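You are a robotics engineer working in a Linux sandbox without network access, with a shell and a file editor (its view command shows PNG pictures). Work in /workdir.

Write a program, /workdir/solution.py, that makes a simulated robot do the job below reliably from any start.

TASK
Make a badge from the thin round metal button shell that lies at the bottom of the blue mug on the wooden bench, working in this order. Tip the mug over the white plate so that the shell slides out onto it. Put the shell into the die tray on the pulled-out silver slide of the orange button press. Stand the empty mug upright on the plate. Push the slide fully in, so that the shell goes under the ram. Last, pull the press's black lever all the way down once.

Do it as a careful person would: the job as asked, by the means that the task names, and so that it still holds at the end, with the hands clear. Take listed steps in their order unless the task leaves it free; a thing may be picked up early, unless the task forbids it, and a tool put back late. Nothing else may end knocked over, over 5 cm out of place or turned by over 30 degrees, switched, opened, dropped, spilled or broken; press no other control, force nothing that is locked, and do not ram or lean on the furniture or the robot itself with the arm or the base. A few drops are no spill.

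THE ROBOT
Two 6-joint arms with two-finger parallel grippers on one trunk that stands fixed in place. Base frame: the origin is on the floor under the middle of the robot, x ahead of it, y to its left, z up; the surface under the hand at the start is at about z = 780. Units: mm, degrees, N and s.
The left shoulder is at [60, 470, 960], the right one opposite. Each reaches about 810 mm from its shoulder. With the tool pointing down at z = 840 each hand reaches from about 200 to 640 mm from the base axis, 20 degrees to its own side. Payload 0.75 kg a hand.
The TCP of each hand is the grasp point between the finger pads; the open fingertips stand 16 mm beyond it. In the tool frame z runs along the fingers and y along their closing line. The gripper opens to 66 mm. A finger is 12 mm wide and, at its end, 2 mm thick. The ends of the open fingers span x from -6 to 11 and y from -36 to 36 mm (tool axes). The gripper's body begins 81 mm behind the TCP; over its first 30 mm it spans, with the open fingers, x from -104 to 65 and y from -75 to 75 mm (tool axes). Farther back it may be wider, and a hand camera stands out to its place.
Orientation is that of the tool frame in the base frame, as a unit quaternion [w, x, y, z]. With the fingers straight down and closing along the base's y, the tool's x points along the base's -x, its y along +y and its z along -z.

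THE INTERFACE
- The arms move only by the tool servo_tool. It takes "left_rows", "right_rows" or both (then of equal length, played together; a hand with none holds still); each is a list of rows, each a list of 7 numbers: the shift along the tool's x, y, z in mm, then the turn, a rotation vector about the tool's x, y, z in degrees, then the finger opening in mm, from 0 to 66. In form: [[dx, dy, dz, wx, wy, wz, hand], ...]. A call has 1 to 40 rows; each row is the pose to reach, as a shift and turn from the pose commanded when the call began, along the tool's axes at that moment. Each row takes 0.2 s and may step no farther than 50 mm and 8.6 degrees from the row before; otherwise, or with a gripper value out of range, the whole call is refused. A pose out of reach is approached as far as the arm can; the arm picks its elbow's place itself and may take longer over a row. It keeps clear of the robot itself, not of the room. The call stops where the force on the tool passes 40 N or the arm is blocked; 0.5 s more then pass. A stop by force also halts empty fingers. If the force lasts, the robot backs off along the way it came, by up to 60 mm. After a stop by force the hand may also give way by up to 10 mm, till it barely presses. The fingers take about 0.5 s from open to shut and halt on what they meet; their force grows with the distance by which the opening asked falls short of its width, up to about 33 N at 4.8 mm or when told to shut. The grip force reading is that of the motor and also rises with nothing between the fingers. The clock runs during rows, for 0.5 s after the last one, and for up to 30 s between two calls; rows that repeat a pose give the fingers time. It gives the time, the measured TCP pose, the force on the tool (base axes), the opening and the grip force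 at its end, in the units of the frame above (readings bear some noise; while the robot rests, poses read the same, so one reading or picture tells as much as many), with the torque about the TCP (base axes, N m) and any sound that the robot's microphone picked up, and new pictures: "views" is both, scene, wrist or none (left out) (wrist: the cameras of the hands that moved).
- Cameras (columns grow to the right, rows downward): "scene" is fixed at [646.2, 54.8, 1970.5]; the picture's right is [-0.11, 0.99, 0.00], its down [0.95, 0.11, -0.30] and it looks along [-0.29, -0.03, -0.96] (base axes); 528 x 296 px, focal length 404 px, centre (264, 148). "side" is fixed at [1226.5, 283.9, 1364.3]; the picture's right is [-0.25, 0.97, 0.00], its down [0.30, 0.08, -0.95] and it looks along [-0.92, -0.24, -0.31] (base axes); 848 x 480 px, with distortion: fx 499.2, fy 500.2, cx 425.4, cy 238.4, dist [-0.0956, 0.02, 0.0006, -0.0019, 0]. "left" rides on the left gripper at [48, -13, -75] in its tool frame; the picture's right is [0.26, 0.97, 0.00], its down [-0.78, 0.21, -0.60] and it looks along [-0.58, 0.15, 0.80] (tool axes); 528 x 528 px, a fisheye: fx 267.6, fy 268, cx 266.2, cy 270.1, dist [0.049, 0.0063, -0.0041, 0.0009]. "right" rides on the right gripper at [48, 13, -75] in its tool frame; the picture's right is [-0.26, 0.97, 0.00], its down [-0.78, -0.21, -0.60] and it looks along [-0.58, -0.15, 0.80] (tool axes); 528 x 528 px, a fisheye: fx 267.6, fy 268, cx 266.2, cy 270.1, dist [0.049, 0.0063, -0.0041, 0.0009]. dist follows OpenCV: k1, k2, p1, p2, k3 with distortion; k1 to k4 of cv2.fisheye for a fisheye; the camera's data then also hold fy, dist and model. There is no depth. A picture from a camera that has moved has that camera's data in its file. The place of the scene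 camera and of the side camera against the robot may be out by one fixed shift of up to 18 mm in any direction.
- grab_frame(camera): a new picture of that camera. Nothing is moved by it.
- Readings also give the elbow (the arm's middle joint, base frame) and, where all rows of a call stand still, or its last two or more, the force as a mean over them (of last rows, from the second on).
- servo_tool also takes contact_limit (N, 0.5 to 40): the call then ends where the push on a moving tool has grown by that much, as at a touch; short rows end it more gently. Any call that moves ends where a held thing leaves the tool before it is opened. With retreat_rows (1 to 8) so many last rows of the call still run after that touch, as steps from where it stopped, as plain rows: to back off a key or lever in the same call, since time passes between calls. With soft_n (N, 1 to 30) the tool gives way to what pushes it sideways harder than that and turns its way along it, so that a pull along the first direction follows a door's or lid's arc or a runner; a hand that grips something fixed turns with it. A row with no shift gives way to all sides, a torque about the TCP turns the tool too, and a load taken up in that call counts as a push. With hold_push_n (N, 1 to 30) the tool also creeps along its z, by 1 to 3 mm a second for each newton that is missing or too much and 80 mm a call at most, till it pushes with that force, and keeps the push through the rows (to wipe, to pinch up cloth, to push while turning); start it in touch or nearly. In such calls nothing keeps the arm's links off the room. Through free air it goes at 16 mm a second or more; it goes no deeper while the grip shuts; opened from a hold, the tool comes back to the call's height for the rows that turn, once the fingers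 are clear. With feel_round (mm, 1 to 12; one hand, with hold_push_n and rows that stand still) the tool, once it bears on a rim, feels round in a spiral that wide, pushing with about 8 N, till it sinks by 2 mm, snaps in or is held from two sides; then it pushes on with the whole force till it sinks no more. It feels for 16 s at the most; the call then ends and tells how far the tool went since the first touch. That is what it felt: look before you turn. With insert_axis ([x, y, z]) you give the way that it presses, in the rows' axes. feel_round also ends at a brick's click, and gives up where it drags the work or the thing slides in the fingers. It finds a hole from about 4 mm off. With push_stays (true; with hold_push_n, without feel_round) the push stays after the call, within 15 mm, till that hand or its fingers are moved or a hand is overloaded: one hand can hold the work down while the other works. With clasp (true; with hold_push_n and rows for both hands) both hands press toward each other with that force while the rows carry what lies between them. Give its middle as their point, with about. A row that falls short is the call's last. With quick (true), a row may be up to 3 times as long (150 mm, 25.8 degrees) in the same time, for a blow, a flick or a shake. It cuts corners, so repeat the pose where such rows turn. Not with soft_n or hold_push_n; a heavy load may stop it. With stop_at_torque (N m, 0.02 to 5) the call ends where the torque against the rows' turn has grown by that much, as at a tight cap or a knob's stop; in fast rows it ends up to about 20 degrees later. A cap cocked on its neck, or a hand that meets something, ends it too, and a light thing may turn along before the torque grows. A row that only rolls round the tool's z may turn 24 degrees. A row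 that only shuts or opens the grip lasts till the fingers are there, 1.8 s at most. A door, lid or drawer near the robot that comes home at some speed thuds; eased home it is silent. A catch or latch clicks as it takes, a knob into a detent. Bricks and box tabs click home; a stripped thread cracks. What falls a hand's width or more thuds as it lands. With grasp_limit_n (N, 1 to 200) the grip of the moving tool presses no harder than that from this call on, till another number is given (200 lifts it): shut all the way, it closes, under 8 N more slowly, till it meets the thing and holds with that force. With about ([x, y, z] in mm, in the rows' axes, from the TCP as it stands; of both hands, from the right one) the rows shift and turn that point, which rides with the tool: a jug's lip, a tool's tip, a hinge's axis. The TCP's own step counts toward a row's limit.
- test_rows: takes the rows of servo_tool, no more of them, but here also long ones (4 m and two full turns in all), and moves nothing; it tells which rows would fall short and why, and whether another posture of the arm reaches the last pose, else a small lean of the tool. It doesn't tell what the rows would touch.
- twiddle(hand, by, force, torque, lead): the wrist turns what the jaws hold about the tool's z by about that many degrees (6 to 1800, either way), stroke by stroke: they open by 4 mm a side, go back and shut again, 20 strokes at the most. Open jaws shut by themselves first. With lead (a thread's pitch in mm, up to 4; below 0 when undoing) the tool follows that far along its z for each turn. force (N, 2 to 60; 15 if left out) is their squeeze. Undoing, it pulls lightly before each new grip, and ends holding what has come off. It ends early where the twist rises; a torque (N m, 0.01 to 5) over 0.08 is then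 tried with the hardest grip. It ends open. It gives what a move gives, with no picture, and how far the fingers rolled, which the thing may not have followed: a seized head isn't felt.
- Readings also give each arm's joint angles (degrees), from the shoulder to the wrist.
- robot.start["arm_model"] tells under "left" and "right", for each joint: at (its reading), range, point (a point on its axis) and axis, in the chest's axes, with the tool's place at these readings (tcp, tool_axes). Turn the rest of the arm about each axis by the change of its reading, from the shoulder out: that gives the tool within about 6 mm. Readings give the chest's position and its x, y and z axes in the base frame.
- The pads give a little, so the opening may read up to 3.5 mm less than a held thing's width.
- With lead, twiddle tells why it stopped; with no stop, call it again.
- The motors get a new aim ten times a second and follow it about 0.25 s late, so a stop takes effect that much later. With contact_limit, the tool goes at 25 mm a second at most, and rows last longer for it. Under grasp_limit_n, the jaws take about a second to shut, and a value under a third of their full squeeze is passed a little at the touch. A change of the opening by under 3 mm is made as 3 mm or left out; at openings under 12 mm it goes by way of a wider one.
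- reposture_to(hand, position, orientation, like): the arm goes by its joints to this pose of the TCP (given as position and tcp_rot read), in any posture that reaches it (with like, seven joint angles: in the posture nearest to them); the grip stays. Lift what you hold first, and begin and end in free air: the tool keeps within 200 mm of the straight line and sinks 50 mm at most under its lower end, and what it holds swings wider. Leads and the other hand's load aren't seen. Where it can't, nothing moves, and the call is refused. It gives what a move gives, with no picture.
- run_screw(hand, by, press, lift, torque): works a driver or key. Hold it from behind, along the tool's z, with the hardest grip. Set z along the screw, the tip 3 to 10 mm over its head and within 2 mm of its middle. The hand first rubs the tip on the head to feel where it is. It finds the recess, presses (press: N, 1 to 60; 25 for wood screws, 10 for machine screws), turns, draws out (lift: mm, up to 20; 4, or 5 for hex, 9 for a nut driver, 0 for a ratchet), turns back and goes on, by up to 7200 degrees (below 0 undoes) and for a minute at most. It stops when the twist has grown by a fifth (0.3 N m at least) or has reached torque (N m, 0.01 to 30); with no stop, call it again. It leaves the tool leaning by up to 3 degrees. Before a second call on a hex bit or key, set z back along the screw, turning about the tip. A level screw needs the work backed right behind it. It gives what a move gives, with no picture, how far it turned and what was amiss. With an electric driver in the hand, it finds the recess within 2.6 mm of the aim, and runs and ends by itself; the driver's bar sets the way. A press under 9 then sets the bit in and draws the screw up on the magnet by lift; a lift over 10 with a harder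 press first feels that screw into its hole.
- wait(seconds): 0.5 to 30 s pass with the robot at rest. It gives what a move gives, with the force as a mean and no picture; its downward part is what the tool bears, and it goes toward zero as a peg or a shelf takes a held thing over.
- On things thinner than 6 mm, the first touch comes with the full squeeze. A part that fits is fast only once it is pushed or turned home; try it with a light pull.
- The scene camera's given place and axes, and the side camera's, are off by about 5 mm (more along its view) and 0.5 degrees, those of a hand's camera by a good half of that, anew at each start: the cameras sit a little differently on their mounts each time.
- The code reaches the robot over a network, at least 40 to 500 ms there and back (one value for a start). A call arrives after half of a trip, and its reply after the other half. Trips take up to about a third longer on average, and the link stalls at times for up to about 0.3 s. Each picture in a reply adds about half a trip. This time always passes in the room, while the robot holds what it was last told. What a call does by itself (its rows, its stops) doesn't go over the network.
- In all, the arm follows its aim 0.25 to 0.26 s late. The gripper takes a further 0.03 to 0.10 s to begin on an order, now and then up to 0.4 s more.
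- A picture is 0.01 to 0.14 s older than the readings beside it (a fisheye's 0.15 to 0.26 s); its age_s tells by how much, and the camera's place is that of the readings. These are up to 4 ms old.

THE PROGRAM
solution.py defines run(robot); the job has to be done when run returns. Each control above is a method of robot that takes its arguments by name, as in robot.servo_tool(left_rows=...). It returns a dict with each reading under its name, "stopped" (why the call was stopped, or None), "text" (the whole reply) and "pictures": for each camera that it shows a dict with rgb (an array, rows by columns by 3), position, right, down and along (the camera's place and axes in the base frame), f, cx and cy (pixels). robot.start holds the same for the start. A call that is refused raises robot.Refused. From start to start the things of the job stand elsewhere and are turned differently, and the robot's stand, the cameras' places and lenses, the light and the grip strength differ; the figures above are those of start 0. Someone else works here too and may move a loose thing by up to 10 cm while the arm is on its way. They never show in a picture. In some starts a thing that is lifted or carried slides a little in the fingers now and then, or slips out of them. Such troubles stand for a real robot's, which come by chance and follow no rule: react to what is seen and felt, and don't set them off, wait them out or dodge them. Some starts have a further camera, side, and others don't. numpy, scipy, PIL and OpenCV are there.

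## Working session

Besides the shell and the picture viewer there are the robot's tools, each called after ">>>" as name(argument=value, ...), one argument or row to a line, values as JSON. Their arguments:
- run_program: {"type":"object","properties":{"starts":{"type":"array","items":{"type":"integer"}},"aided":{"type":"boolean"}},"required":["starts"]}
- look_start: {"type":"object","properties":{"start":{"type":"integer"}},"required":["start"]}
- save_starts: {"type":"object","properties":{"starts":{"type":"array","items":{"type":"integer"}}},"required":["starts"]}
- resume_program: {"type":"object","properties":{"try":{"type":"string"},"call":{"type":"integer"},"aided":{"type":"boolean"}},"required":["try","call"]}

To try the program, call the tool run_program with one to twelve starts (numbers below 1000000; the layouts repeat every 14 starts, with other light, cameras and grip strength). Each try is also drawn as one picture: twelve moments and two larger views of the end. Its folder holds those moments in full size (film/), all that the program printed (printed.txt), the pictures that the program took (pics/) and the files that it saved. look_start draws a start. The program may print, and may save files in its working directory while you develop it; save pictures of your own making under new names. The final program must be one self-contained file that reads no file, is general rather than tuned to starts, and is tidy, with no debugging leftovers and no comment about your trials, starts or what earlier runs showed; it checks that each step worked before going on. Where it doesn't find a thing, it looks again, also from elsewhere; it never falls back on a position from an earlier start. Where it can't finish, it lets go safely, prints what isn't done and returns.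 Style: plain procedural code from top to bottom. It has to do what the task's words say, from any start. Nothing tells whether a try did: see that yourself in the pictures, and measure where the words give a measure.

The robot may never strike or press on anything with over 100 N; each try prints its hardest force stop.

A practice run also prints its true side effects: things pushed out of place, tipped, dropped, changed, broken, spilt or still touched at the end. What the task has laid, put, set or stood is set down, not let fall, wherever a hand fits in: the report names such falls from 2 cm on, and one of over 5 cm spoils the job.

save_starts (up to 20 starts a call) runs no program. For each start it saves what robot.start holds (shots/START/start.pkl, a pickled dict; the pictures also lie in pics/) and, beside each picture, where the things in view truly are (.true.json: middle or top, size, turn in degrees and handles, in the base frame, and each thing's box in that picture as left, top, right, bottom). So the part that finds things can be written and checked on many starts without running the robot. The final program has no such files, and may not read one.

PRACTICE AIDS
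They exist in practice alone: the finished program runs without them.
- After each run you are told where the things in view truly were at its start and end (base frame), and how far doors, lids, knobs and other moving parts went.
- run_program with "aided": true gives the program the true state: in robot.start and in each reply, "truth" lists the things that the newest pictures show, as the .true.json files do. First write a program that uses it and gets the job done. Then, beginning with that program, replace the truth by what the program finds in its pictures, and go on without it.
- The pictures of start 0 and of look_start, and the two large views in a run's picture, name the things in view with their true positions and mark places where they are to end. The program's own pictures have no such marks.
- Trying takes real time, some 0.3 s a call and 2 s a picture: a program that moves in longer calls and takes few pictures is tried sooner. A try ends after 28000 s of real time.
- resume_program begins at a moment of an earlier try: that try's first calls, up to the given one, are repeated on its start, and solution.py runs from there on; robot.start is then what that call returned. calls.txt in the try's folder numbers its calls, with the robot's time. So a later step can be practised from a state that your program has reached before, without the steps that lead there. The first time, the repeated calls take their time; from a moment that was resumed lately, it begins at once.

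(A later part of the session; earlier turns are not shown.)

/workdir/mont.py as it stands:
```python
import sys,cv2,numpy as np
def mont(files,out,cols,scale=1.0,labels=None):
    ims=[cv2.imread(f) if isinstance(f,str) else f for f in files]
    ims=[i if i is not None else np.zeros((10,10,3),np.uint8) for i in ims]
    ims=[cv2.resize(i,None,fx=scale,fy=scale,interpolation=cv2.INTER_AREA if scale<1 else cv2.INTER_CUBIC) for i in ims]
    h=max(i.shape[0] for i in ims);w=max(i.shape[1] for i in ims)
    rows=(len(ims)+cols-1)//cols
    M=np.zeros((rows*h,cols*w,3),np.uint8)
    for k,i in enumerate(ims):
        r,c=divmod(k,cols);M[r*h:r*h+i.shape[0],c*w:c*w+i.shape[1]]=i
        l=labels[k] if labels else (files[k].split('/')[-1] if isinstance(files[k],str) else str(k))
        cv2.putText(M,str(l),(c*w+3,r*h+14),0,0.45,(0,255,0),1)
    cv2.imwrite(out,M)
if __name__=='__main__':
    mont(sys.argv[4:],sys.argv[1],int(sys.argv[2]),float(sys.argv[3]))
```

```bash
cd /workdir; cat src/z_dbg.py; cat dev/t.py
```

```text
# ======== development logging ========
import sys as _sys, pickle as _pickle, traceback as _tb
np.set_printoptions(linewidth=200, suppress=True, precision=1)
_LOG, _N, _LINES, _goal = [], [0], [], [None]
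_fit, _run, _follow, _search, _take = fit, run, follow, search, take_readings
def _P(s): _LINES.append(s)
def _who(k=2):
    f = _sys._getframe(k); names = []
    while f and f.f_code.co_name != 'run':
        if f.f_code.co_name not in ('send', 'follow', '<lambda>', '<genexpr>', '<listcomp>', 'take_readings'): names.append(f.f_code.co_name)
        f = f.f_back
    return '/'.join(names[::-1][-2:])
def _truth(r):
    T = {t['name']: t for t in r.get('truth') or []}
    out = []
    for n in ('mug', 'button shell', 'dinner plate'):
        if n in T: out.append(f"{n.split()[-1]} {[int(x) for x in T[n]['centre']]} y{T[n]['yaw']:.0f} t{T[n]['tilt']} z{T[n].get('foot_top_z', [0])[0]:.0f}")
    for n in ('button press die slide', 'button press lever'):
        if n in T: out.append(f"{n[-5:]} {T[n]['now']}")
    return ' | '.join(out)
def follow(arm, poses, *a, **k):
    _goal[0] = poses[-1]
    return _follow(arm, poses, *a, **k)
def take_readings(arm, r):
    _take(arm, r)
    if 'command' not in arm: return
    h = arm['hand']; g, _goal[0] = _goal[0], None; _N[0] += 1
    e = '' if g is None else f"err {arm['pose'][0] - g[0]} {np.linalg.norm(turn_vector(arm['pose'][1] @ g[1].T)):.0f}d"
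    extra = [l[:60] for l in r['text'].split('\n') if l.startswith('heard') or 'out of reach' in l]
    _LOG.append((_who(), r, dict(hand=h, n=_N[0], command=arm['command'], mount=arm['mount'], grip=arm['grip'], held=arm['held'], goal=g, fits=[])))
    _P(f"{_N[0]:3d} t{r['t']:.0f} {h[0]} {_who()} {arm['pose'][0].round().astype(int)} {e} g{arm['gap']} F{np.round(r[h + '_contact_force']).astype(int)} q{arm['q'].round().astype(int)} {(r['stopped'] or '')[:70]} {extra or ''}")
    if r.get('pictures') and r.get('truth'): _P('    TRUE ' + _truth(r))
def scene_view(robot):
    r = robot.grab_frame(camera='scene'); _N[0] += 1
    _LOG.append((_who(), r, dict(hand='scene', n=_N[0], fits=[])))
    _P(f"{_N[0]:3d} scene {_who()}")
    if r.get('truth'): _P('    TRUE ' + _truth(r))
    return make_view(r['pictures']['scene'])
_score = [0]
def search(*a):
    out = _search(*a); _score[0] = out[1]
    return out
def fit(view, shape, guess, spread, reaches, pivot=None):
    pose, match = _fit(view, shape, guess, spread, reaches, pivot)
    if _LOG and ('tool' in view or view.get('model') != 'fisheye'):
        s = f"    fit {shape.__name__[:-6]} s{_score[0]:.2f} m{match:.2f} {pose[0]} n{np.degrees(pose[1][:2, 2]).round()} yaw {heading(pose[1][:, 0]):.0f}"
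        if 'tool' in view and _who().split('/')[0] in ('take_mug', 'bring_over_plate', 'pour', 'measure_shell'):
            rel = compose(invert(view['tool']), pose); s += f" tcp {invert(rel)[0].round()} up {np.degrees(rel[1][:, 2]).round()}"
        _P(s); _score[0] = 0
        p, R = compose(invert(view['eye']), pose); P, T, K = shape(-R.T @ p); uv, n = outline_pixels(view, P @ R.T + p, T @ R.T)
        off, size = find_edges(view, K, uv, n, 3)
        last = [x for x in _LOG if x[1].get('pictures')][-1]
        last[2]['fits'].append((shape.__name__, pose, match, uv, in_sight(view, uv), (size > .05) & (abs(off) < 1.5)))
    return pose, match
_lies = lies_in_tray
def lies_in_tray(shell, press):
    p, R = compose(invert(press), shell); _P(f"    INTRAY {p} tilt {angle(R[:, 2], UP):.1f}")
    return _lies(shell, press)
def run(robot):
    _LOG.append(('start', dict(robot.start), dict(fits=[])))
    try:
        (globals().get('_resume') or _run)(robot)
    except Exception:
        _P(_tb.format_exc()); print(_tb.format_exc()[-400:])
    open('trace.txt', 'w').write('\n'.join(_LINES) + '\n')
    for _, r, _ in _LOG:
        for k, p in list(r.get('pictures', {}).items()):
            r['pictures'][k] = dict(p, rgb=cv2.imencode('.jpg', p['rgb'][..., ::-1], [1, 97])[1])
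    _pickle.dump(_LOG, open('log2.pkl', 'wb'))
def _restore(robot, run, call):
    import glob
    L = _pickle.load(open(glob.glob(f'/workdir/runs/{run:03d}_*')[0] + '/log2.pkl', 'rb'))
    class F: pass
    f = F(); f.start = dict(L[0][1]); f.start['pictures'] = {k: dict(p, rgb=np.ascontiguousarray(cv2.imdecode(p['rgb'], 1)[..., ::-1])) for k, p in f.start['pictures'].items()}
    arms = []
    for h in ('left', 'right'):
        a = make_arm(f, h); a['robot'] = robot
        last = [(r, c) for _, r, c in L if c.get('hand') == h and c['n'] <= call]
        after = [c for _, r, c in L if c.get('hand') == h and c['n'] > call]
        if last: _take(a, last[-1][0]); a['grip'] = last[-1][1]['grip']; a['held'] = last[-1][1]['held']; a['command'] = after[0]['command'] if after else a['pose']
        arms.append(a)
    _N[0] = call
    return (*arms, {n: p for _, r, c in L if c.get('n', 0) <= call for n, p, *_ in c['fits']})
import sys,glob,json,pickle,time; sys.path.insert(0,'/workdir')
for f in sorted(glob.glob('/workdir/src/[a-y]_*.py')): exec(open(f).read())
from mont import mont
np.set_printoptions(linewidth=200,suppress=True,precision=2)
def load(run): return pickle.load(open(glob.glob(f'/workdir/runs/{run:03d}_*')[0]+'/log.pkl','rb'))
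def start(s): return pickle.load(open(f'/workdir/shots/{s}/start.pkl','rb'))
def true(s): return {t['name']:t for f in glob.glob(f'/workdir/shots/{s}/pics/*.true.json') for t in json.load(open(f))['things']}
def big(v,k=2): return cv2.resize(np.ascontiguousarray(v['rgb'][...,::-1]),None,fx=k,fy=k,interpolation=cv2.INTER_CUBIC)
def dots(im,uv,col=(0,255,0),k=2,r=1):
    for u,v in uv:
        if np.isfinite(u+v) and abs(u)<3000 and abs(v)<3000: cv2.circle(im,(int(round((u+.5)*k-.5)),int(round((v+.5)*k-.5))),r,col,-1)
def overlay(v,shape,pose,k=2,im=None,r=1):
    im=big(v,k) if im is None else im
    p,R=compose(invert(v['eye']),pose);P,T,K=shape(-R.T@p);uv,n=outline_pixels(v,P@R.T+p,T@R.T)
    off,size=find_edges(v,K,uv,n,3);seen=in_sight(v,uv);ok=(size>.05)&(abs(off)<1.5)
    dots(im,uv[seen&ok],(0,255,0),k,r);dots(im,uv[seen&~ok],(255,0,255),k,r);dots(im,uv[~seen],(128,128,128),k,r)
    return im
def around(im,v,P,h,k=2):
    u,w=(to_pixels(v,(np.array(P)-v['eye'][0])@v['eye'][1])*k).astype(int)
    im=cv2.copyMakeBorder(im,h,h,h,h,0);u=np.clip(u,0,im.shape[1]-2*h);w=np.clip(w,0,im.shape[0]-2*h);return im[w:w+2*h,u:u+2*h]
def rundir(run): return glob.glob(f'/workdir/runs/{run:03d}_*')[0]
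def load2(run):
    L=pickle.load(open(rundir(run)+'/log2.pkl','rb'))
    for _,r,_ in L:
        for k,p in r.get('pictures',{}).items(): p['rgb']=np.ascontiguousarray(cv2.imdecode(p['rgb'],1)[...,::-1])
    return L
def sheet(run,sel=None,cols=5,scale=.75,out='/workdir/m.png'):
    ims=[];labs=[]
    for i,(t,r,c) in enumerate(load2(run)):
        if i and r.get('pictures') and (sel is None or sel(i,t)):
            im=big(r['pictures'].get(c['hand']) or list(r['pictures'].values())[0],2)
            for n,p,m,uv,seen,ok in c['fits']: dots(im,uv[seen&ok],(0,255,0),2,2);dots(im,uv[seen&~ok],(255,0,255),2,2)
            ims.append(im);labs.append(f"{i} {t}")
    mont(ims,out,cols,scale/2,labs)
```

>>> run_program(
  starts=[0,7],
  aided=true,
)

```text
start 0: the program ran to its end; ended at 193 s after 106 calls; force stops 0; side effects: none; picture: runs/011_start0/film.png
truly, at the start (base frame, mm): mug middle [470.0, 248.0, 827.0], turned 90.0 degrees; dinner plate middle [422.0, 12.0, 792.0], turned -3.0 degrees; button shell middle [470.0, 230.0, 790.0], turned 90.0 degrees; button press die slide inside top [550.0, -250.0, 807.0], turned -90.0 degrees; button press die slide middle [541.0, -250.0, 808.0], slid to 100.0 (shut 0.0, open 100.0); button press lever middle [632.0, -250.0, 1065.0], turned to -0.0 degrees (shut 0.0, open 48.0)
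truly, at the end (base frame, mm): mug middle [437.0, 33.0, 834.0], turned 73.0 degrees; dinner plate middle [422.0, 12.0, 792.0], turned -3.0 degrees; button shell middle [652.0, -249.0, 810.0], turned -127.0 degrees; button press die slide inside top [650.0, -250.0, 807.0], turned -90.0 degrees; button press die slide middle [640.0, -250.0, 808.0], slid to 0.0 (shut 0.0, open 100.0); button press lever middle [631.0, -250.0, 1065.0], turned to -0.0 degrees (shut 0.0, open 48.0); pencil middle [611.0, 214.0, 783.0], turned -52.0 degrees; button press ram middle [650.0, -250.0, 874.0], slid to 0.0 (shut 0.0, open 35.0); pencil middle [643.0, 214.0, 783.0], turned 89.0 degrees; cupboard key middle [630.0, 357.0, 782.0], turned 180.0 degrees; button press middle [625.0, -250.0, 875.0], turned -90.0 degrees; pencil middle [682.0, 214.0, 783.0], turned 95.0 degrees; pencil middle [713.0, 214.0, 783.0], turned 82.0 degrees; pocket calculator middle [660.0, 440.0, 785.0], turned -86.0 degrees; block eraser middle [620.0, -420.0, 785.0], turned 100.0 degrees
truly, parts that move: button press die slide slides from 0 (shut) to 100 (open) mm: 100 at the start, -0 to 100 on the way, 0 at the end; button press lever turns from 0 (shut) to 48 (open) degrees: -0 at the start, -0 to 43.9 on the way, -0 at the end; button press ram slides from 0 (shut) to 35 (open) mm: 0 at the start, 0 to 30.5 on the way, 0 at the end; electric pencil sharpener shavings drawer slides from 0 (shut) to 55 (open) mm: 0 at the start, 0 to 0 on the way, 0 at the end
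The badge is pressed.

start 7: the program ran to its end; ended at 66 s after 33 calls; force stops 0; side effects: none; picture: runs/011_start7/film.png
truly, at the start (base frame, mm): mug middle [520.0, 298.0, 827.0], turned 90.0 degrees; dinner plate middle [506.0, 74.0, 792.0], turned -89.0 degrees; button shell middle [520.0, 280.0, 790.0], turned 90.0 degrees; button press die slide inside top [600.0, -200.0, 807.0], turned -90.0 degrees; button press die slide middle [591.0, -200.0, 808.0], slid to 100.0 (shut 0.0, open 100.0); button press lever middle [682.0, -200.0, 1065.0], turned to -0.0 degrees (shut 0.0, open 48.0)
truly, at the end (base frame, mm): mug middle [520.0, 298.0, 827.0], turned 90.0 degrees; dinner plate middle [506.0, 74.0, 792.0], turned -89.0 degrees; button shell middle [520.0, 280.0, 790.0], turned 90.0 degrees; button press die slide inside top [600.0, -200.0, 807.0], turned -90.0 degrees; button press die slide middle [591.0, -200.0, 808.0], slid to 100.0 (shut 0.0, open 100.0); button press lever middle [682.0, -200.0, 1065.0], turned to -0.0 degrees (shut 0.0, open 48.0); cupboard key middle [680.0, 407.0, 782.0], turned 180.0 degrees; pencil middle [661.0, 264.0, 783.0], turned -52.0 degrees; pocket calculator middle [710.0, 490.0, 785.0], turned -86.0 degrees; pencil middle [693.0, 264.0, 783.0], turned 89.0 degrees; pencil middle [732.0, 264.0, 783.0], turned 95.0 degrees; colored pencil middle [663.0, 724.0, 783.0], turned -65.0 degrees; pencil middle [763.0, 264.0, 783.0], turned 82.0 degrees; colored pencil middle [694.0, 724.0, 783.0], turned -76.0 degrees
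truly, parts that move: button press die slide slides from 0 (shut) to 100 (open) mm: 100 at the start, 100 to 100 on the way, 100 at the end; button press lever turns from 0 (shut) to 48 (open) degrees: -0 at the start, -0 to -0 on the way, -0 at the end
Stopped: can't find or grasp the mug. Not done: tip the shell onto the plate, put it into the die tray, stand the mug on the plate, push the slide in, pull the lever down.
```

```bash
cd /workdir; cat runs/011_start0/trace.txt | cut -c1-200
```

```text
    fit filled_mug s0.75 m0.68 [480.7 240.1 780. ] n[-0.  0.] yaw 94
    fit plate s1.00 m0.68 [430.   15.2 780.6] n[0. 0.] yaw 1
    fit press s0.69 m0.77 [ 558.8 -244.5  807.3] n[-0. -0.] yaw 1
  1 t6 l travel/move [400 283 970] err [-2.1 -0.6 -0.4] 0d g66.0 F[0 0 6] q[ 29  -4 114   0  50   0]  
  2 t7 l seek/look [400 283 969]  g66.0 F[0 0 6] q[ 29  -4 114   0  50   0]  
    TRUE mug [470, 248, 827] y90 t0 z780 | shell [470, 230, 790] y90 t0 z787 | plate [422, 12, 792] y-3 t0 z780 | slide 100.0 | lever -0.0
    fit mug s0.90 m0.83 [470.6 230.6 781.2] n[-0.  0.] yaw 92
  3 t10 l come_up_to_mug/travel [419 315 970]  g66.0 F[3 2 9] q[ 33  -3 152  26 -51 -13]  
  4 t12 l come_up_to_mug/move [382 327 876] err [-1.   3.7 -3.5] 1d g50.0 F[2 1 6] q[ 35   5 156  30 -44  -1]  
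  5 t13 l come_up_to_mug/move [384 322 881] err [ 0.3 -0.5  0.7] 1d g50.0 F[  0  -1 -12] q[ 35   4 156  27 -44   1]  
  6 t14 l come_up_to_mug/look [384 322 881]  g50.0 F[  0  -1 -11] q[ 35   4 156  28 -45   1]  
    TRUE mug [470, 248, 827] y90 t0 z780 | shell [470, 230, 790] y90 t0 z787 | plate [422, 12, 792] y-3 t0 z780 | slide 100.0 | lever -0.0
    fit mug s0.97 m0.91 [471.3 227.2 780.3] n[1. 1.] yaw 91
  7 t15 l come_up_to_mug/move [422 314 860] err [ 0.6  1.4 -1.7] 1d g50.0 F[-8  3  8] q[ 31  13 148  23 -42   2]  
  8 t16 l come_up_to_mug/look [423 313 860]  g50.0 F[-8  3  6] q[ 31  13 148  22 -42   2]  
    TRUE mug [470, 248, 827] y90 t0 z780 | shell [470, 230, 790] y90 t0 z787 | plate [422, 12, 792] y-3 t0 z780 | slide 100.0 | lever -0.0
    fit mug s0.98 m0.90 [471.9 227.9 780.2] n[1. 0.] yaw 89
  9 t18 l take_mug/move [452 306 847] err [-0.2 -0.3  0.9] 0d g25.8 F[-8  3  8] q[ 27  19 142  15 -42   5]  
 10 t20 l tip_shell_out/take_mug [475 300 831] err [-0.4  0.3 -1.9] 0d g25.8 F[-9  3  7] q[ 26  24 137  13 -42   5]  
 11 t21 l take_mug/look [475 300 831]  g25.8 F[-9  2  7] q[ 26  24 137  13 -42   5]  
    TRUE mug [470, 248, 827] y90 t0 z780 | shell [470, 230, 790] y90 t0 z787 | plate [422, 12, 792] y-3 t0 z780 | slide 100.0 | lever -0.0
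 12 t23 l take_mug/set_grip [475 300 831]  g9.9 F[-5  1  8] q[ 26  24 137  13 -42   6]  
 13 t24 l take_mug/move [471 301 849] err [-3.8  0.7 -9.6] 2d g8.8 F[  9  -5 -18] q[ 26  19 137  15 -36   2]  
 14 t26 l take_mug/move [474 300 858] err [-1.1  0.1 -1. ] 1d g8.8 F[  1  -2 -15] q[ 26  18 137  15 -37   3]  
 15 t27 l measure_mug/look [474 300 858]  g8.8 F[  1  -2 -14] q[ 26  18 137  14 -37   3]  
    TRUE mug [463, 251, 854] y82 t6 z802 | shell [457, 235, 817] y83 t6 z810 | plate [422, 12, 792] y-3 t0 z780 | slide 100.0 | lever -0.0
    fit mug s0.00 m0.80 [459.3 233.4 807.4] n[ 4. -2.] yaw 84 tcp [69. -4. 49.] up [-51. -10. -24.]
    fit mug s0.00 m0.80 [459.2 233.5 807.4] n[ 4. -2.] yaw 84 tcp [69. -4. 49.] up [-51. -10. -24.]
 16 scene bring_over_plate/find_plate
    TRUE mug [463, 251, 854] y82 t6 z802 | shell [457, 235, 817] y83 t6 z810 | plate [422, 12, 792] y-3 t0 z780 | slide 100.0 | lever -0.0
    fit plate s1.00 m0.68 [430.5  15.3 780.6] n[0. 0.] yaw 0
    fit mug s0.65 m0.65 [463.8 239.6 807.4] n[ 4. -2.] yaw 81
 17 t29 l carry_mug/move [475 301 886] err [0.3 1.  0.8] 0d g8.8 F[  1   0 -18] q[ 26  12 137  18 -31  -1]  
 18 t32 l carry_mug/move [449  75 881] err [-0.8  0.4 -4.4] 1d g8.8 F[-8 11  3] q[ 54  28 112  49 -32 -21]  
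 19 t33 l measure_mug/look [450  74 881]  g8.8 F[-8 11  2] q[ 54  28 112  48 -32 -21]  
    TRUE mug [429, 29, 877] y71 t2 z827 | shell [422, 13, 840] y72 t2 z835 | plate [422, 12, 792] y-3 t0 z780 | slide 100.0 | lever -0.0
    fit mug s0.00 m0.80 [422.4  11.2 831.5] n[ 2. -1.] yaw 71 tcp [69. -3. 49.] up [-52. -10. -22.]
    fit mug s0.00 m0.85 [422.1  11.4 831.6] n[ 2. -1.] yaw 71 tcp [69. -3. 49.] up [-52. -10. -22.]
 20 scene bring_over_plate/find_plate
    TRUE mug [429, 29, 877] y71 t2 z827 | shell [422, 12, 840] y72 t2 z835 | plate [422, 12, 792] y-3 t0 z780 | slide 100.0 | lever -0.0
    fit plate s0.92 m0.69 [432.3  17.  780.6] n[0. 0.] yaw 0
    fit mug s0.44 m0.43 [422.   21.5 831.6] n[ 2. -2.] yaw 64
 21 t37 l pour/move [484  60 892] err [-0.3 -0.4 -1.5] 1d g8.8 F[-12  10   3] q[ 41  33 109 -17 -38  22]  
 22 t41 l tip_shell_out/pour [507  35 950] err [-0.9 -0.3 -3.4] 1d g8.5 F[2 0 2] q[ 41  30 100 -22 -26 -55]  
 23 t42 l pour/move [507  36 950] err [-0.8  0.4 -3.8] 0d g8.5 F[ 9 -9 -9] q[ 41  30 100 -21 -26 -56]  
 24 t43 l measure_mug/look [507  36 950]  g8.5 F[ 9 -8 -9] q[ 41  30 100 -21 -26 -56]  
    TRUE mug [497, 43, 900] y-9 t79 z830 | shell [526, 57, 870] y-16 t79 z839 | plate [422, 12, 792] y-3 t0 z780 | slide 100.0 | lever -0.0
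    fit mug s0.00 m0.68 [538.5  58.  873.5] n[-53. -21.] yaw 14 tcp [69. -8. 50.] up [-53. -11. -19.]
    fit mug s0.00 m0.62 [533.7  66.  876.8] n[-52. -23.] yaw -32 tcp [69. -2. 48.] up [-53. -11. -17.]
 25 t46 l tip_shell_out/pour [476  14 939] err [ 0.3  1.2 -0.4] 1d g8.5 F[2 0 2] q[ 46  30 102  -8 -28 -86]  
 26 t47 l pour/move [475  12 940] err [-1.  -1.1  0.4] 1d g8.5 F[-10  11   2] q[ 47  30 102  -8 -28 -86]  
 27 t50 l tip_shell_out/pour [444  -8 925] err [-0.3  0.   0.3] 0d g8.5 F[ 3 -2  4] q[  52   31  104    2  -31 -115]  
 28 t51 l pour/move [443  -9 924] err [-0.8 -0.4 -0.1] 1d g8.5 F[-12  12   2] q[  51   31  103    1  -31 -113]  
 29 t53 l tip_shell_out/pour [406 -26 908] err [ 0.1 -0.5 -0.1] 1d g8.5 F[ 1 -1  4] q[  57   32  106   12  -34 -146]  
 30 t54 l pour/move [406 -25 908] err [ 0.4  0.6 -0.9] 0d g8.5 F[  8 -11  -9] q[  57   33  106   11  -35 -146]  
 31 t55 l measure_mug/look [406 -25 908]  g8.5 F[  8 -12  -9] q[  57   33  106   11  -35 -146]  
    TRUE mug [438, 7, 883] y-138 t134 z800 | shell [389, 26, 790] y-118 t180 z786 | plate [422, 12, 792] y-3 t0 z780 | slide 100.0 | lever -0.0
    fit mug s0.00 m0.79 [481.4  14.7 907. ] n[-39.   2.] yaw -140 tcp [69. -5. 50.] up [-54. -10. -15.]
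    fit mug s0.00 m0.31 [480.6  15.5 914.5] n[-39.   9.] yaw -134 tcp [70. -4. 49.] up [-52. -14. -21.]
 32 t57 l pour/move [403 -26 948] err [-0.5 -0.5 -4.8] 0d g8.5 F[  2  -2 -15] q[  57   27  105   14  -29 -149]  
 33 t63 l tip_shell_out/pour [484  63 891] err [ 0.3 -0.5  0.3] 2d g8.5 F[ 2 -2  4] q[ 40  33 109 -16 -39  19]  
 34 t64 l measure_mug/look [484  63 891]  g8.5 F[ 3 -1  4] q[ 41  33 109 -16 -39  19]  
    TRUE mug [445, 30, 886] y45 t5 z835 | shell [389, 26, 790] y-118 t180 z786 | plate [422, 12, 792] y-3 t0 z780 | slide 100.0 | lever -0.0
    fit mug s0.00 m0.61 [437.8  12.6 839.5] n[-4.  2.] yaw 49 tcp [69. -5. 49.] up [-53. -11. -18.]
    fit mug s0.00 m0.64 [435.4  15.4 839.4] n[-3.  0.] yaw 48 tcp [69. -7. 49.] up [-54. -11. -16.]
 35 t68 l carry_mug/move [475 297 885] err [ 1.1 -0.1  5.8] 1d g8.2 F[  9  -7 -16] q[ 35  20 138  35 -54  -2]  
 36 t72 r travel/move [378 -55 970] err [-0.1 -0.1 -0.3] 1d g66.0 F[-10 -14  -2] q[53 21 81  0 59  0]  
 37 t72 r seek/look [378 -54 970]  g66.0 F[-10 -12  -2] q[53 21 81  0 59  0]  
    TRUE mug [470, 249, 882] y90 t2 z833 | shell [389, 26, 790] y-118 t180 z786 | plate [422, 12, 792] y-3 t0 z780 | slide 100.0 | lever -0.0
    fit shell s0.10 m1.00 [393.3  23.1 781.3] n[-1.  4.] yaw 0
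 38 t75 r take_shell/move [392  22 843] err [ 2.9 -1.8 -2.2] 1d g66.0 F[ -8 -14   4] q[ 57  37  84 -10  26   8]  
 39 t76 r take_shell/look [392  22 843]  g66.0 F[ -7 -13   5] q[ 57  37  84 -10  26   8]  
    TRUE mug [469, 249, 883] y90 t2 z834 | shell [389, 26, 790] y-118 t180 z786 | plate [422, 12, 792] y-3 t0 z780 | slide 100.0 | lever -0.0
    fit shell s1.00 m1.00 [386.8  27.9 787.6] n[-2.  3.] yaw -0
 40 t77 r take_shell/move [384  24 818] err [ 1.  -1.1  0.5] 0d g66.0 F[2 3 6] q[ 58  39  86 -11  21  10]  
 41 t78 r take_shell/look [384  24 818]  g66.0 F[2 1 5] q[ 58  39  86 -11  21  10]  
    TRUE mug [469, 249, 883] y90 t2 z834 | shell [389, 26, 790] y-118 t180 z786 | plate [422, 12, 792] y-3 t0 z780 | slide 100.0 | lever -0.0
    fit shell s1.00 m1.00 [385.4  29.4 788.1] n[-1.  3.] yaw -2
 42 t80 r take_shell/move [383  26 812] err [ 0.6 -0.7 -0.1] 0d g66.0 F[1 4 6] q[ 58  39  87 -11  19  10]  
 43 t82 r take_shell/lower [382  28 803] err [-0.   1.7  5.2] 1d g66.0 F[-10 -15   9] q[ 58  41  87 -11  18  11]  
 44 t83 r take_shell/set_grip [383  29 803]  g54.1 F[ -7 -15   8] q[ 58  41  87 -12  18  12]  
 45 t85 r take_shell/move [380  26 837] err [ -2.3  -3.1 -11. ] 2d g54.1 F[ 1  0 -9] q[58 37 86 -9 24  9]  
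 46 t87 r take_shell/move [382  30 848] err [-0.9  1.2  0. ] 0d g54.1 F[ 3  6 -7] q[58 36 86 -8 23  8]  
 47 scene load_press
    TRUE mug [469, 249, 884] y90 t2 z835 | shell [388, 28, 835] y-118 t180 z831 | plate [422, 12, 792] y-3 t0 z780 | slide 100.0 | lever -0.0
    fit press s0.70 m0.75 [ 558.6 -244.5  807.5] n[-0. -0.] yaw 1
 48 t92 r lay_shell/move [ 507 -304  873] err [ 4.  -1.4  8.2] 2d g54.1 F[13  6 -8] q[ 13  17 114  51  24 -75]  
 49 t93 r lay_shell/move [ 502 -301  867] err [-0.6  1.7  2.5] 1d g54.1 F[-1 -1  3] q[ 13  18 114  51  25 -77]  
 50 t94 r measure_shell/look [ 502 -301  867]  g54.1 F[-1 -1  3] q[ 13  18 114  51  25 -77]  
    TRUE mug [469, 249, 886] y90 t2 z836 | shell [509, -304, 855] y-128 t177 z849 | plate [422, 12, 792] y-3 t0 z780 | slide 100.0 | lever -0.0
    fit shell s0.94 m0.98 [ 504.9 -298.2  851.6] n[-0. -0.] yaw -10 tcp [-2. -3. 15.] up [-33.  -0. -47.]
    fit press s0.19 m0.29 [ 548.6 -232.6  807.4] n[ 2. -3.] yaw 7
    fit press s0.44 m0.83 [ 544.  -244.   802.7] n[-1.  3.] yaw 3
 51 t96 r lay_shell/move [ 541 -246  843] err [ 0.2 -0.8 -0.5] 1d g54.1 F[-12  -5   5] q[ 20  28 102  37  22 -60]  
 52 t97 r measure_shell/look [ 541 -245  843]  g54.1 F[-12  -5   4] q[ 20  28 102  37  22 -60]  
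    TRUE mug [469, 249, 886] y90 t2 z837 | shell [547, -249, 830] y-127 t179 z826 | plate [422, 12, 792] y-3 t0 z780 | slide 100.0 | lever -0.0
    fit shell s0.82 m0.64 [ 543.7 -244.2  828.4] n[-0.  3.] yaw -6 tcp [-2. -2. 14.] up [-34.  -1. -46.]
    fit press s0.58 m0.65 [ 547.1 -245.2  805.1] n[-2.  2.] yaw 3
 53 t99 r lay_shell/move [ 542 -245  836] err [-1.6  0.9 -2. ] 1d g54.1 F[0 0 6] q[ 20  29 102  42  22 -65]  
 54 t100 r lay_shell/move [ 543 -247  836] err [-0.4 -0.7 -2.3] 0d g54.1 F[14  6 -7] q[ 19  29 102  44  21 -68]  
 55 t101 r lay_shell/move [ 545 -246  839] err [1.6 0.  0.5] 0d g54.1 F[ 6  1 -8] q[ 19  29 102  43  21 -66]  
 56 t102 r lay_shell/move [ 545 -245  840] err [0.8 1.  1.6] 0d g54.1 F[14  4 -9] q[ 20  29 102  42  21 -65]  
 57 t104 r lay_shell/lower [ 544 -245  824] err [0.1 1.1 4.7] 1d g54.1 F[-2 -1 10] q[ 19  31 102  49  20 -73]  
 58 t106 r lay_shell/lower [ 546 -245  823] err [1.6 1.4 7.8] 1d g54.1 F[-9 -3 10] q[ 19  31 102  51  19 -74]  
 59 t107 r lay_shell/set_grip [ 547 -245  824]  g60.5 F[ 1 -1 11] q[ 19  31 102  51  19 -74]  
 60 t109 r lay_shell/move [ 547 -246  848] err [-0.3 -1.4 -1.3] 0d g63.2 F[  1   1 -11] q[ 19  28 102  43  21 -67]  
 61 t111 r lay_shell/move [ 501 -289  886] err [-1.5  0.2  1.9] 1d g66.0 F[ 9  5 -8] q[ 15  15 114  43  25 -70]  
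 62 t112 r load_press/look [ 501 -289  886]  g66.0 F[ 8  4 -8] q[ 15  15 114  43  25 -70]  
    TRUE mug [469, 249, 888] y90 t2 z838 | shell [554, -249, 810] y-127 t180 z807 | plate [422, 12, 792] y-3 t0 z780 | slide 98.2 | lever -0.0
    fit press s0.46 m0.77 [ 547.2 -245.8  803.6] n[-1.  3.] yaw 3
    fit shell s0.91 m0.81 [ 548.3 -244.5  808.6] n[1. 0.] yaw 4
    INTRAY [1.3 1.  5. ] tilt 3.7
 63 t113 l stand_mug/set_grip [474 299 891]  g8.2 F[ 1 -2 -8] q[ 35  19 138  35 -54  -3]  
 64 scene bring_over_plate/find_plate
    TRUE mug [469, 249, 888] y90 t2 z839 | shell [554, -249, 810] y-127 t180 z807 | plate [422, 12, 792] y-3 t0 z780 | slide 98.2 | lever -0.0
    fit plate s1.00 m0.70 [428.2  15.8 780.6] n[0. 0.] yaw 1
    fit mug s0.62 m0.62 [481.  238.  841.7] n[-1. -0.] yaw 93
 65 t117 l carry_mug/move [447  70 885] err [-0.8 -1.8 -0.1] 1d g8.2 F[-7 10  4] q[ 55  31 113  42 -42 -12]  
 66 t118 l measure_mug/look [447  70 885]  g8.2 F[-8  9  3] q[ 55  31 113  42 -42 -13]  
    TRUE mug [423, 25, 881] y68 t1 z832 | shell [554, -249, 810] y-127 t180 z807 | plate [422, 12, 792] y-3 t0 z780 | slide 98.2 | lever -0.0
    fit mug s0.00 m0.77 [418.    6.1 835.6] n[-0.  0.] yaw 70 tcp [70. -5. 50.] up [-53. -11. -17.]
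    fit mug s0.00 m0.75 [417.7   6.3 835.6] n[0. 0.] yaw 69 tcp [70. -5. 49.] up [-54. -11. -17.]
 67 scene bring_over_plate/find_plate
    TRUE mug [423, 25, 881] y68 t1 z832 | shell [554, -249, 810] y-127 t180 z807 | plate [422, 12, 792] y-3 t0 z780 | slide 98.2 | lever -0.0
    fit plate s0.87 m0.70 [432.4  17.1 780.6] n[0. 0.] yaw 1
    fit mug s0.38 m0.50 [424.9  18.6 835.6] n[0. 0.] yaw 64
 68 t120 l set_mug_down/move [458  84 855] err [1.  0.8 1.6] 1d g8.2 F[-7 10  5] q[ 55  36 112  45 -46 -11]  
 69 t123 l set_mug_down/lower [458  80 837] err [ 0.9 -2.6  5.7] 1d g8.2 F[-6  9 10] q[ 55  39 111  43 -48  -9]  
 70 t124 l set_mug_down/relax [458  80 837]  g8.2 F[ 2 -1 -4] q[ 55  39 111  43 -48  -9]  
 71 t125 l set_mug_down/look [458  80 837]  g8.2 F[ 1 -1 -5] q[ 55  39 111  43 -48  -9]  
    TRUE mug [438, 34, 834] y72 t2 z785 | shell [554, -249, 810] y-127 t180 z807 | plate [422, 12, 792] y-3 t0 z780 | slide 98.2 | lever -0.0
 72 t126 l set_mug_down/release_mug [458  82 837] err [-1.4 -1.8  0.4] 0d g26.2 F[  7 -11 -11] q[ 55  39 111  42 -48  -9]  
 73 t127 l release_mug/look [458  82 837]  g26.2 F[  7 -10 -11] q[ 55  39 111  42 -48  -9]  
    TRUE mug [437, 33, 834] y72 t0 z786 | shell [554, -249, 810] y-127 t180 z807 | plate [422, 12, 792] y-3 t0 z780 | slide 98.2 | lever -0.0
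 74 t128 l set_mug_down/release_mug [450  90 839] err [ 1.3  1.5 -0.6] 0d g26.2 F[  8 -10 -11] q[ 55  37 114  43 -49  -8]  
 75 t130 l release_mug/look [450  90 840]  g26.2 F[  6  -9 -13] q[ 55  37 114  43 -49  -8]  
    TRUE mug [437, 33, 834] y72 t0 z786 | shell [554, -249, 810] y-127 t180 z807 | plate [422, 12, 792] y-3 t0 z780 | slide 98.2 | lever -0.0
 76 t132 l set_mug_down/release_mug [434  96 846] err [1.5 1.  0.3] 1d g26.2 F[  8  -9 -12] q[ 57  35 117  44 -51  -8]  
 77 t133 l release_mug/move [403 109 857] err [1.5 1.3 0.6] 1d g50.3 F[  7  -9 -11] q[ 60  31 124  46 -54  -6]  
 78 t134 l set_mug_down/look [403 109 857]  g50.3 F[  7  -9 -12] q[ 60  31 124  46 -54  -6]  
    TRUE mug [437, 33, 834] y73 t0 z786 | shell [554, -249, 810] y-127 t180 z807 | plate [422, 12, 792] y-3 t0 z780 | slide 98.2 | lever -0.0
    fit mug s0.97 m0.90 [432.8  12.8 787.9] n[0. 0.] yaw 71
 79 t136 l set_mug_down/move [386 116 952] err [ 0.3 -0.6  1.5] 1d g50.3 F[  8 -10 -10] q[ 63  16 129  51 -55 -27]  
 80 t138 l stand_mug/move [363 226 994] err [-2.4 -0.4  2.2] 1d g50.3 F[  6 -12  -9] q[ 54  -7 149  42 -49 -24]  
 81 scene stand_mug
    TRUE mug [437, 33, 834] y73 t0 z786 | shell [554, -249, 810] y-127 t180 z807 | plate [422, 12, 792] y-3 t0 z780 | slide 98.2 | lever -0.0
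    fit mug s0.33 m0.43 [439.9  15.5 788. ] n[0. 0.] yaw 74
    fit plate s1.00 m0.67 [427.9  20.3 780.6] n[0. 0.] yaw -0
 82 t142 r push_slide/move [ 414 -247  881] err [ 0.2 -1.6 -0.1] 0d g0.0 F[10  8 -5] q[ 42  10 120 -40  34 -21]  
 83 t142 r push_slide/look [ 414 -247  882]  g0.0 F[ 8  8 -7] q[ 42  10 120 -40  34 -21]  
    TRUE mug [437, 33, 834] y73 t0 z786 | shell [554, -249, 810] y-127 t180 z807 | plate [422, 12, 792] y-3 t0 z780 | slide 98.2 | lever -0.0
    fit <l s0.28 m0.64 [ 552.2 -239.4  814.1] n[-0.  1.] yaw 5
 84 t144 r push_slide/move [ 445 -246  832] err [-0.  -2.   0.3] 1d g0.0 F[-10  -6   5] q[ 38  19 118 -46  25 -18]  
 85 t145 r push_slide/look [ 446 -246  832]  g0.0 F[-8 -6  5] q[ 38  19 118 -46  25 -18]  
    TRUE mug [437, 33, 834] y73 t0 z786 | shell [554, -249, 810] y-127 t180 z807 | plate [422, 12, 792] y-3 t0 z780 | slide 98.2 | lever -0.0
    fit <l s0.28 m0.68 [ 548.8 -238.1  813.2] n[-1.  1.] yaw 5
 86 t147 r push_slide/move [ 458 -243  824] err [ 0.6 -0.5  0.6] 0d g0.0 F[-10  -6   7] q[ 37  22 115 -46  23 -19]  
 87 t150 r push_slide [ 545 -236  821] err [-2.  -1.2 -2.4] 2d g0.0 F[-16 -10   3] q[ 31  33  95 -29  28 -40]  
 88 t155 r push_slide [ 574 -234  819] err [-14.2  -2.9  -4.9] 2d g0.0 F[8 5 1] q[ 29  37  87 -23  32 -47] stopped in row 20 (right hand): the force on the tool changed by as mu ['heard: thud']
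 89 t157 r push_slide [ 574 -234  819] err [-14.   -2.8  -5.1] 2d g0.0 F[6 5 3] q[ 29  37  87 -24  32 -47] stopped in row 3 (right hand): the force on the tool changed by as muc 
 90 t159 r push_slide/move [ 526 -232  840] err [-0.1  4.4  1.6] 1d g0.0 F[16 10 -6] q[ 32  28 100 -31  27 -38]  
 91 t161 r push_slide/move [ 431 -239  974] err [-4.3  2.4  1.1] 2d g50.0 F[13 10 -2] q[ 39   2 110 -24  44 -41]  
 92 t163 r push_slide/move [ 515 -257 1153] err [-3.9 -0.9 -2.2] 0d g50.0 F[-4 -2 -6] q[ 35  -3  95 -44  40 -38]  
 93 t164 r push_slide/look [ 515 -257 1154]  g50.0 F[-4 -2 -3] q[ 35  -3  95 -44  40 -38]  
    TRUE mug [437, 33, 834] y73 t0 z786 | shell [652, -249, 810] y-127 t180 z807 | plate [422, 12, 792] y-3 t0 z780 | slide 0.0 | lever -0.0
    fit loaded_press s0.31 m0.93 [ 558.2 -262.4  811.9] n[-2.  3.] yaw 1
    fit <l s0.00 m0.93 [ 558.2 -262.4  811.9] n[-2.  3.] yaw 1
    fit <l s0.00 m0.78 [ 568.6 -261.9  810.1] n[-4.  3.] yaw 1
    fit <l s0.00 m0.62 [ 558.5 -262.5  811.9] n[-2.  3.] yaw 1
    fit <l s0.00 m0.62 [ 560.1 -262.3  811.6] n[-2.  3.] yaw 1
    fit <l s0.00 m0.54 [ 559.1 -262.3  811.8] n[-2.  3.] yaw 1
    fit <l s0.00 m0.53 [ 558.1 -262.4  811.9] n[-2.  3.] yaw 1
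    fit <l s0.00 m0.51 [ 559.  -262.4  811.8] n[-2.  3.] yaw 1
    fit <l s0.00 m0.58 [ 559.6 -262.3  811.8] n[-2.  3.] yaw 1
    fit <l s0.00 m0.51 [ 559.  -262.1  811.8] n[-2.  3.] yaw 1
    fit <l s0.00 m0.54 [ 559.1 -262.3  811.8] n[-2.  3.] yaw 1
    fit <l s0.00 m0.63 [ 560.1 -262.1  811.6] n[-2.  3.] yaw 1
 94 t167 r pull_lever/move [ 565 -268 1137] err [-1.7 -2.5  9.8] 1d g50.0 F[-13  -6  -4] q[ 32   5  89 -51  39 -33]  
 95 t168 r pull_lever/move [ 567 -266 1128] err [ 0.4 -1.3  0.6] 0d g50.0 F[0 0 6] q[ 32   6  90 -52  39 -32]  
 96 t170 r pull_lever/move [ 598 -266 1112] err [ 0.  -0.1  0.5] 0d g50.0 F[-14  -7  -3] q[ 30  12  85 -51  36 -33]  
 97 t172 r pull_lever/set_grip [ 598 -265 1108]  g18.7 F[-12  -6   0] q[ 30  12  85 -51  36 -33]  
 98 t177 r pull_lever [ 540 -264 1018] err [0.7 8.7 8.4] 2d g18.4 F[-3  5 10] q[ 35   8 110 -85  31   8]  
 99 t179 r pull_lever [ 535 -263  981] err [-0.2 11.7 10.4] 2d g18.0 F[-8  6 12] q[ 35  11 114 -97  32  22]  
100 t180 r pull_lever [ 537 -263  980] err [ 1.3 12.4 22.5] 4d g17.7 F[-13   1  18] q[  35   12  115 -102   32   26]  
101 t182 r pull_lever [ 542 -264  978] err [ 4.5 12.4 33.7] 5d g16.7 F[-11   1  23] q[  35   13  115 -106   33   31]  
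102 t183 r pull_lever/set_grip [ 542 -264  978]  g16.7 F[-9  4 25] q[  35   13  115 -106   33   31]  
103 t188 r pull_lever [ 598 -268 1102] err [ 0.5 -2.3 -8.9] 1d g17.7 F[-14  -9  -3] q[ 30  12  86 -50  36 -34]  
104 t189 r pull_lever/set_grip [ 598 -268 1106]  g49.6 F[-12  -8  -6] q[ 30  12  85 -51  37 -33]  
105 t191 r pull_lever/move [ 557 -268 1132] err [-1.  -3.1  0.2] 1d g49.6 F[16  8  2] q[ 33   5  91 -51  40 -32]  
106 t193 r pull_lever/move [ 471 -262 1178] err [-2.5  1.3  1. ] 0d g49.6 F[13  9  6] q[ 42  -8  97 -52  50 -31]  
```

```bash
cd /workdir; cat runs/011_start7/trace.txt | cut -c1-200 | head -70
```

```text
    fit filled_mug s0.66 m0.84 [540.8 295.3 780.1] n[0. 0.] yaw 88
    fit plate s1.00 m1.00 [524.7  86.3 780.8] n[-0. -0.] yaw 0
    fit press s0.77 m0.85 [ 619.6 -187.4  807.2] n[-0. -0.] yaw -0
  1 t6 l travel/move [456 325 968] err [-0.3 -1.4 -2.4] 1d g65.9 F[3 0 7] q[ 20   2 107   0  50  -1]  
  2 t7 l seek/look [456 324 967]  g65.9 F[1 0 5] q[ 20   2 107   0  50  -1]  
    TRUE mug [520, 298, 827] y90 t0 z780 | shell [520, 280, 790] y90 t0 z787 | plate [506, 74, 792] y-89 t0 z780 | slide 100.0 | lever -0.0
    fit mug s0.61 m0.78 [520.2 296.1 773.4] n[-2. -7.] yaw 84
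  3 t10 l come_up_to_mug/travel [477 374 969]  g65.9 F[ 3 -2  8] q[ 10   2 145  -9 -47   5]  
  4 t12 l come_up_to_mug/move [440 384 881] err [-2.1 -0.3 -2. ] 1d g50.0 F[ 4 -2  6] q[  9   6 149 -11 -37   6]  
  5 t13 l come_up_to_mug/look [440 385 880]  g50.0 F[ 3 -2  6] q[  9   7 149 -10 -37   6]  
    TRUE mug [520, 298, 827] y90 t0 z780 | shell [520, 280, 790] y90 t0 z787 | plate [506, 74, 792] y-89 t0 z780 | slide 100.0 | lever -0.0
    fit mug s0.15 m0.15 [515.1 302.2 774.1] n[-1. -6.] yaw 93
    fit mug s0.71 m0.92 [489.7 240.5 761.8] n[ 2. -6.] yaw 81
  6 t15 l seek/move [414 392 942] err [-0.2 -0.1  1.8] 0d g65.9 F[13 -2 -7] q[  8 -13 152 -21 -21  17]  
  7 t17 l seek/travel [434 332 965]  g65.9 F[-13   5  -4] q[ 21  -1 112   0  50   0]  
  8 t18 l seek/look [433 330 965]  g65.9 F[-12   4  -4] q[ 21  -1 112   0  50   0]  
    TRUE mug [520, 298, 827] y90 t0 z780 | shell [520, 280, 790] y90 t0 z787 | plate [506, 74, 792] y-89 t0 z780 | slide 100.0 | lever -0.0
    fit mug s0.89 m0.82 [520.5 294.1 773.6] n[-2. -7.] yaw 85
  9 t21 l come_up_to_mug/travel [476 372 969]  g65.9 F[ 4 -3  8] q[ 11   2 145  -7 -47   3]  
 10 t23 l come_up_to_mug/move [442 386 882] err [ 0.4  3.5 -1. ] 1d g50.0 F[4 0 6] q[ 10   7 149  -8 -39   4]  
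 11 t24 l come_up_to_mug/look [442 386 881]  g50.0 F[3 1 6] q[ 10   7 149  -7 -39   4]  
    TRUE mug [520, 298, 827] y90 t0 z780 | shell [520, 280, 790] y90 t0 z787 | plate [506, 74, 792] y-89 t0 z780 | slide 100.0 | lever -0.0
    fit mug s0.20 m0.15 [505.1 272.7 777. ] n[-12.  -5.] yaw 81
    fit mug s0.69 m0.70 [488.5 240.6 764.2] n[ 1. -5.] yaw 82
 12 t26 l seek/move [417 393 939] err [ 0.4 -0.3 -1. ] 1d g65.9 F[13 -3 -8] q[  9 -11 152 -15 -22  12]  
 13 t29 l seek/travel [433 330 964]  g65.9 F[-12   5  -5] q[ 21  -1 112  -1  49   1]  
 14 t30 l seek/look [434 328 965]  g65.9 F[-12   5  -5] q[ 21  -1 112   0  50   0]  
    TRUE mug [520, 298, 827] y90 t0 z780 | shell [520, 280, 790] y90 t0 z787 | plate [506, 74, 792] y-89 t0 z780 | slide 100.0 | lever -0.0
    fit mug s0.90 m0.80 [521.1 294.2 774.1] n[-3. -8.] yaw 85
 15 t33 l come_up_to_mug/travel [476 372 969]  g65.9 F[ 3 -2  7] q[ 11   2 145  -7 -47   4]  
 16 t35 l come_up_to_mug/move [442 385 884] err [0.  2.6 1.6] 1d g50.0 F[3 0 4] q[ 11   7 150  -6 -39   3]  
 17 t36 l come_up_to_mug/look [441 385 884]  g50.0 F[4 1 6] q[ 11   7 150  -6 -39   3]  
    TRUE mug [520, 298, 827] y90 t0 z780 | shell [520, 280, 790] y90 t0 z787 | plate [506, 74, 792] y-89 t0 z780 | slide 100.0 | lever -0.0
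    fit mug s0.16 m0.19 [519.4 299.9 772.6] n[-6. -5.] yaw 84
    fit mug s0.72 m0.63 [482.3 245.9 769.2] n[ 1. -5.] yaw 83
 18 t38 l seek/move [415 388 941] err [-0.9 -3.9  1. ] 1d g65.9 F[13 -4 -8] q[ 11 -12 152 -11 -24   8]  
 19 t40 l seek/travel [435 330 964]  g65.9 F[-12   5  -5] q[ 21  -1 112  -1  50   1]  
 20 t41 l seek/look [434 329 964]  g65.9 F[-10   3  -3] q[ 21  -1 112   0  50   0]  
    TRUE mug [520, 298, 827] y90 t0 z780 | shell [520, 280, 790] y90 t0 z787 | plate [506, 74, 792] y-89 t0 z780 | slide 100.0 | lever -0.0
    fit mug s0.90 m0.82 [520.6 294.4 773.9] n[-2. -8.] yaw 85
 21 t44 l come_up_to_mug/travel [476 372 967]  g65.9 F[ 6 -3  6] q[ 11   2 145  -8 -47   4]  
 22 t46 l come_up_to_mug/move [443 384 884] err [1.1 1.7 0.7] 0d g50.0 F[4 1 6] q[ 10   6 149  -8 -37   5]  
 23 t47 l come_up_to_mug/look [443 384 882]  g50.0 F[4 0 5] q[ 10   7 149  -8 -37   5]  
    TRUE mug [520, 298, 827] y90 t0 z780 | shell [520, 280, 790] y90 t0 z787 | plate [506, 74, 792] y-89 t0 z780 | slide 100.0 | lever -0.0
    fit mug s0.16 m0.16 [518.9 300.9 773.3] n[-7. -5.] yaw 82
    fit mug s0.70 m0.56 [481.  249.3 772.3] n[-4. -4.] yaw 84
 24 t49 l seek/move [416 391 939] err [-1.  -0.2 -1.2] 0d g65.9 F[13 -2 -8] q[  9 -11 152 -14 -23  11]  
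 25 t52 l seek/travel [434 330 964]  g65.9 F[-12   5  -5] q[ 21  -1 112   0  50   0]  
 26 t52 l seek/look [433 329 965]  g65.9 F[-11   4  -4] q[ 21  -1 112   0  50   0]  
    TRUE mug [520, 298, 827] y90 t0 z780 | shell [520, 280, 790] y90 t0 z787 | plate [506, 74, 792] y-89 t0 z780 | slide 100.0 | lever -0.0
    fit mug s0.90 m0.82 [520.5 294.1 773.5] n[-2. -8.] yaw 85
 27 t56 l come_up_to_mug/travel [477 372 969]  g65.9 F[ 3 -2  9] q[ 11   2 145  -8 -47   4]  
 28 t58 l come_up_to_mug/move [440 381 880] err [-1.3 -1.7 -2. ] 1d g50.0 F[ 0 -1  4] q[ 10   7 149 -10 -37   6]  
 29 t58 l come_up_to_mug/look [440 381 880]  g50.0 F[ 0 -2  3] q[ 10   7 149 -10 -37   6]  
    TRUE mug [520, 298, 827] y90 t0 z780 | shell [520, 280, 790] y90 t0 z787 | plate [506, 74, 792] y-89 t0 z780 | slide 100.0 | lever -0.0
    fit mug s0.21 m0.13 [508.6 272.9 772.2] n[-6. -9.] yaw 83
    fit mug s0.72 m0.90 [490.3 240.4 762.7] n[ 1. -6.] yaw 81
 30 t60 l let_go/set_grip [440 382 880]  g65.9 F[3 0 8] q[ 10   7 149  -9 -37   6]  
 31 t62 l let_go/move [391 397 912] err [1.1 0.1 3.1] 1d g65.9 F[ 12  -1 -10] q[  9  -9 158 -13 -31   9]  
 32 t64 r let_go/set_grip [ 300 -469 1158]  g65.9 F[ 0  0 -1] q[  0 -19  91   0 109   0]  
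 33 t66 r let_go/move [ 300 -469 1219] err [-1.3  0.4  1.1] 0d g65.9 F[ -9   1 -13] q[  0 -14  74   0 121   0]  
```

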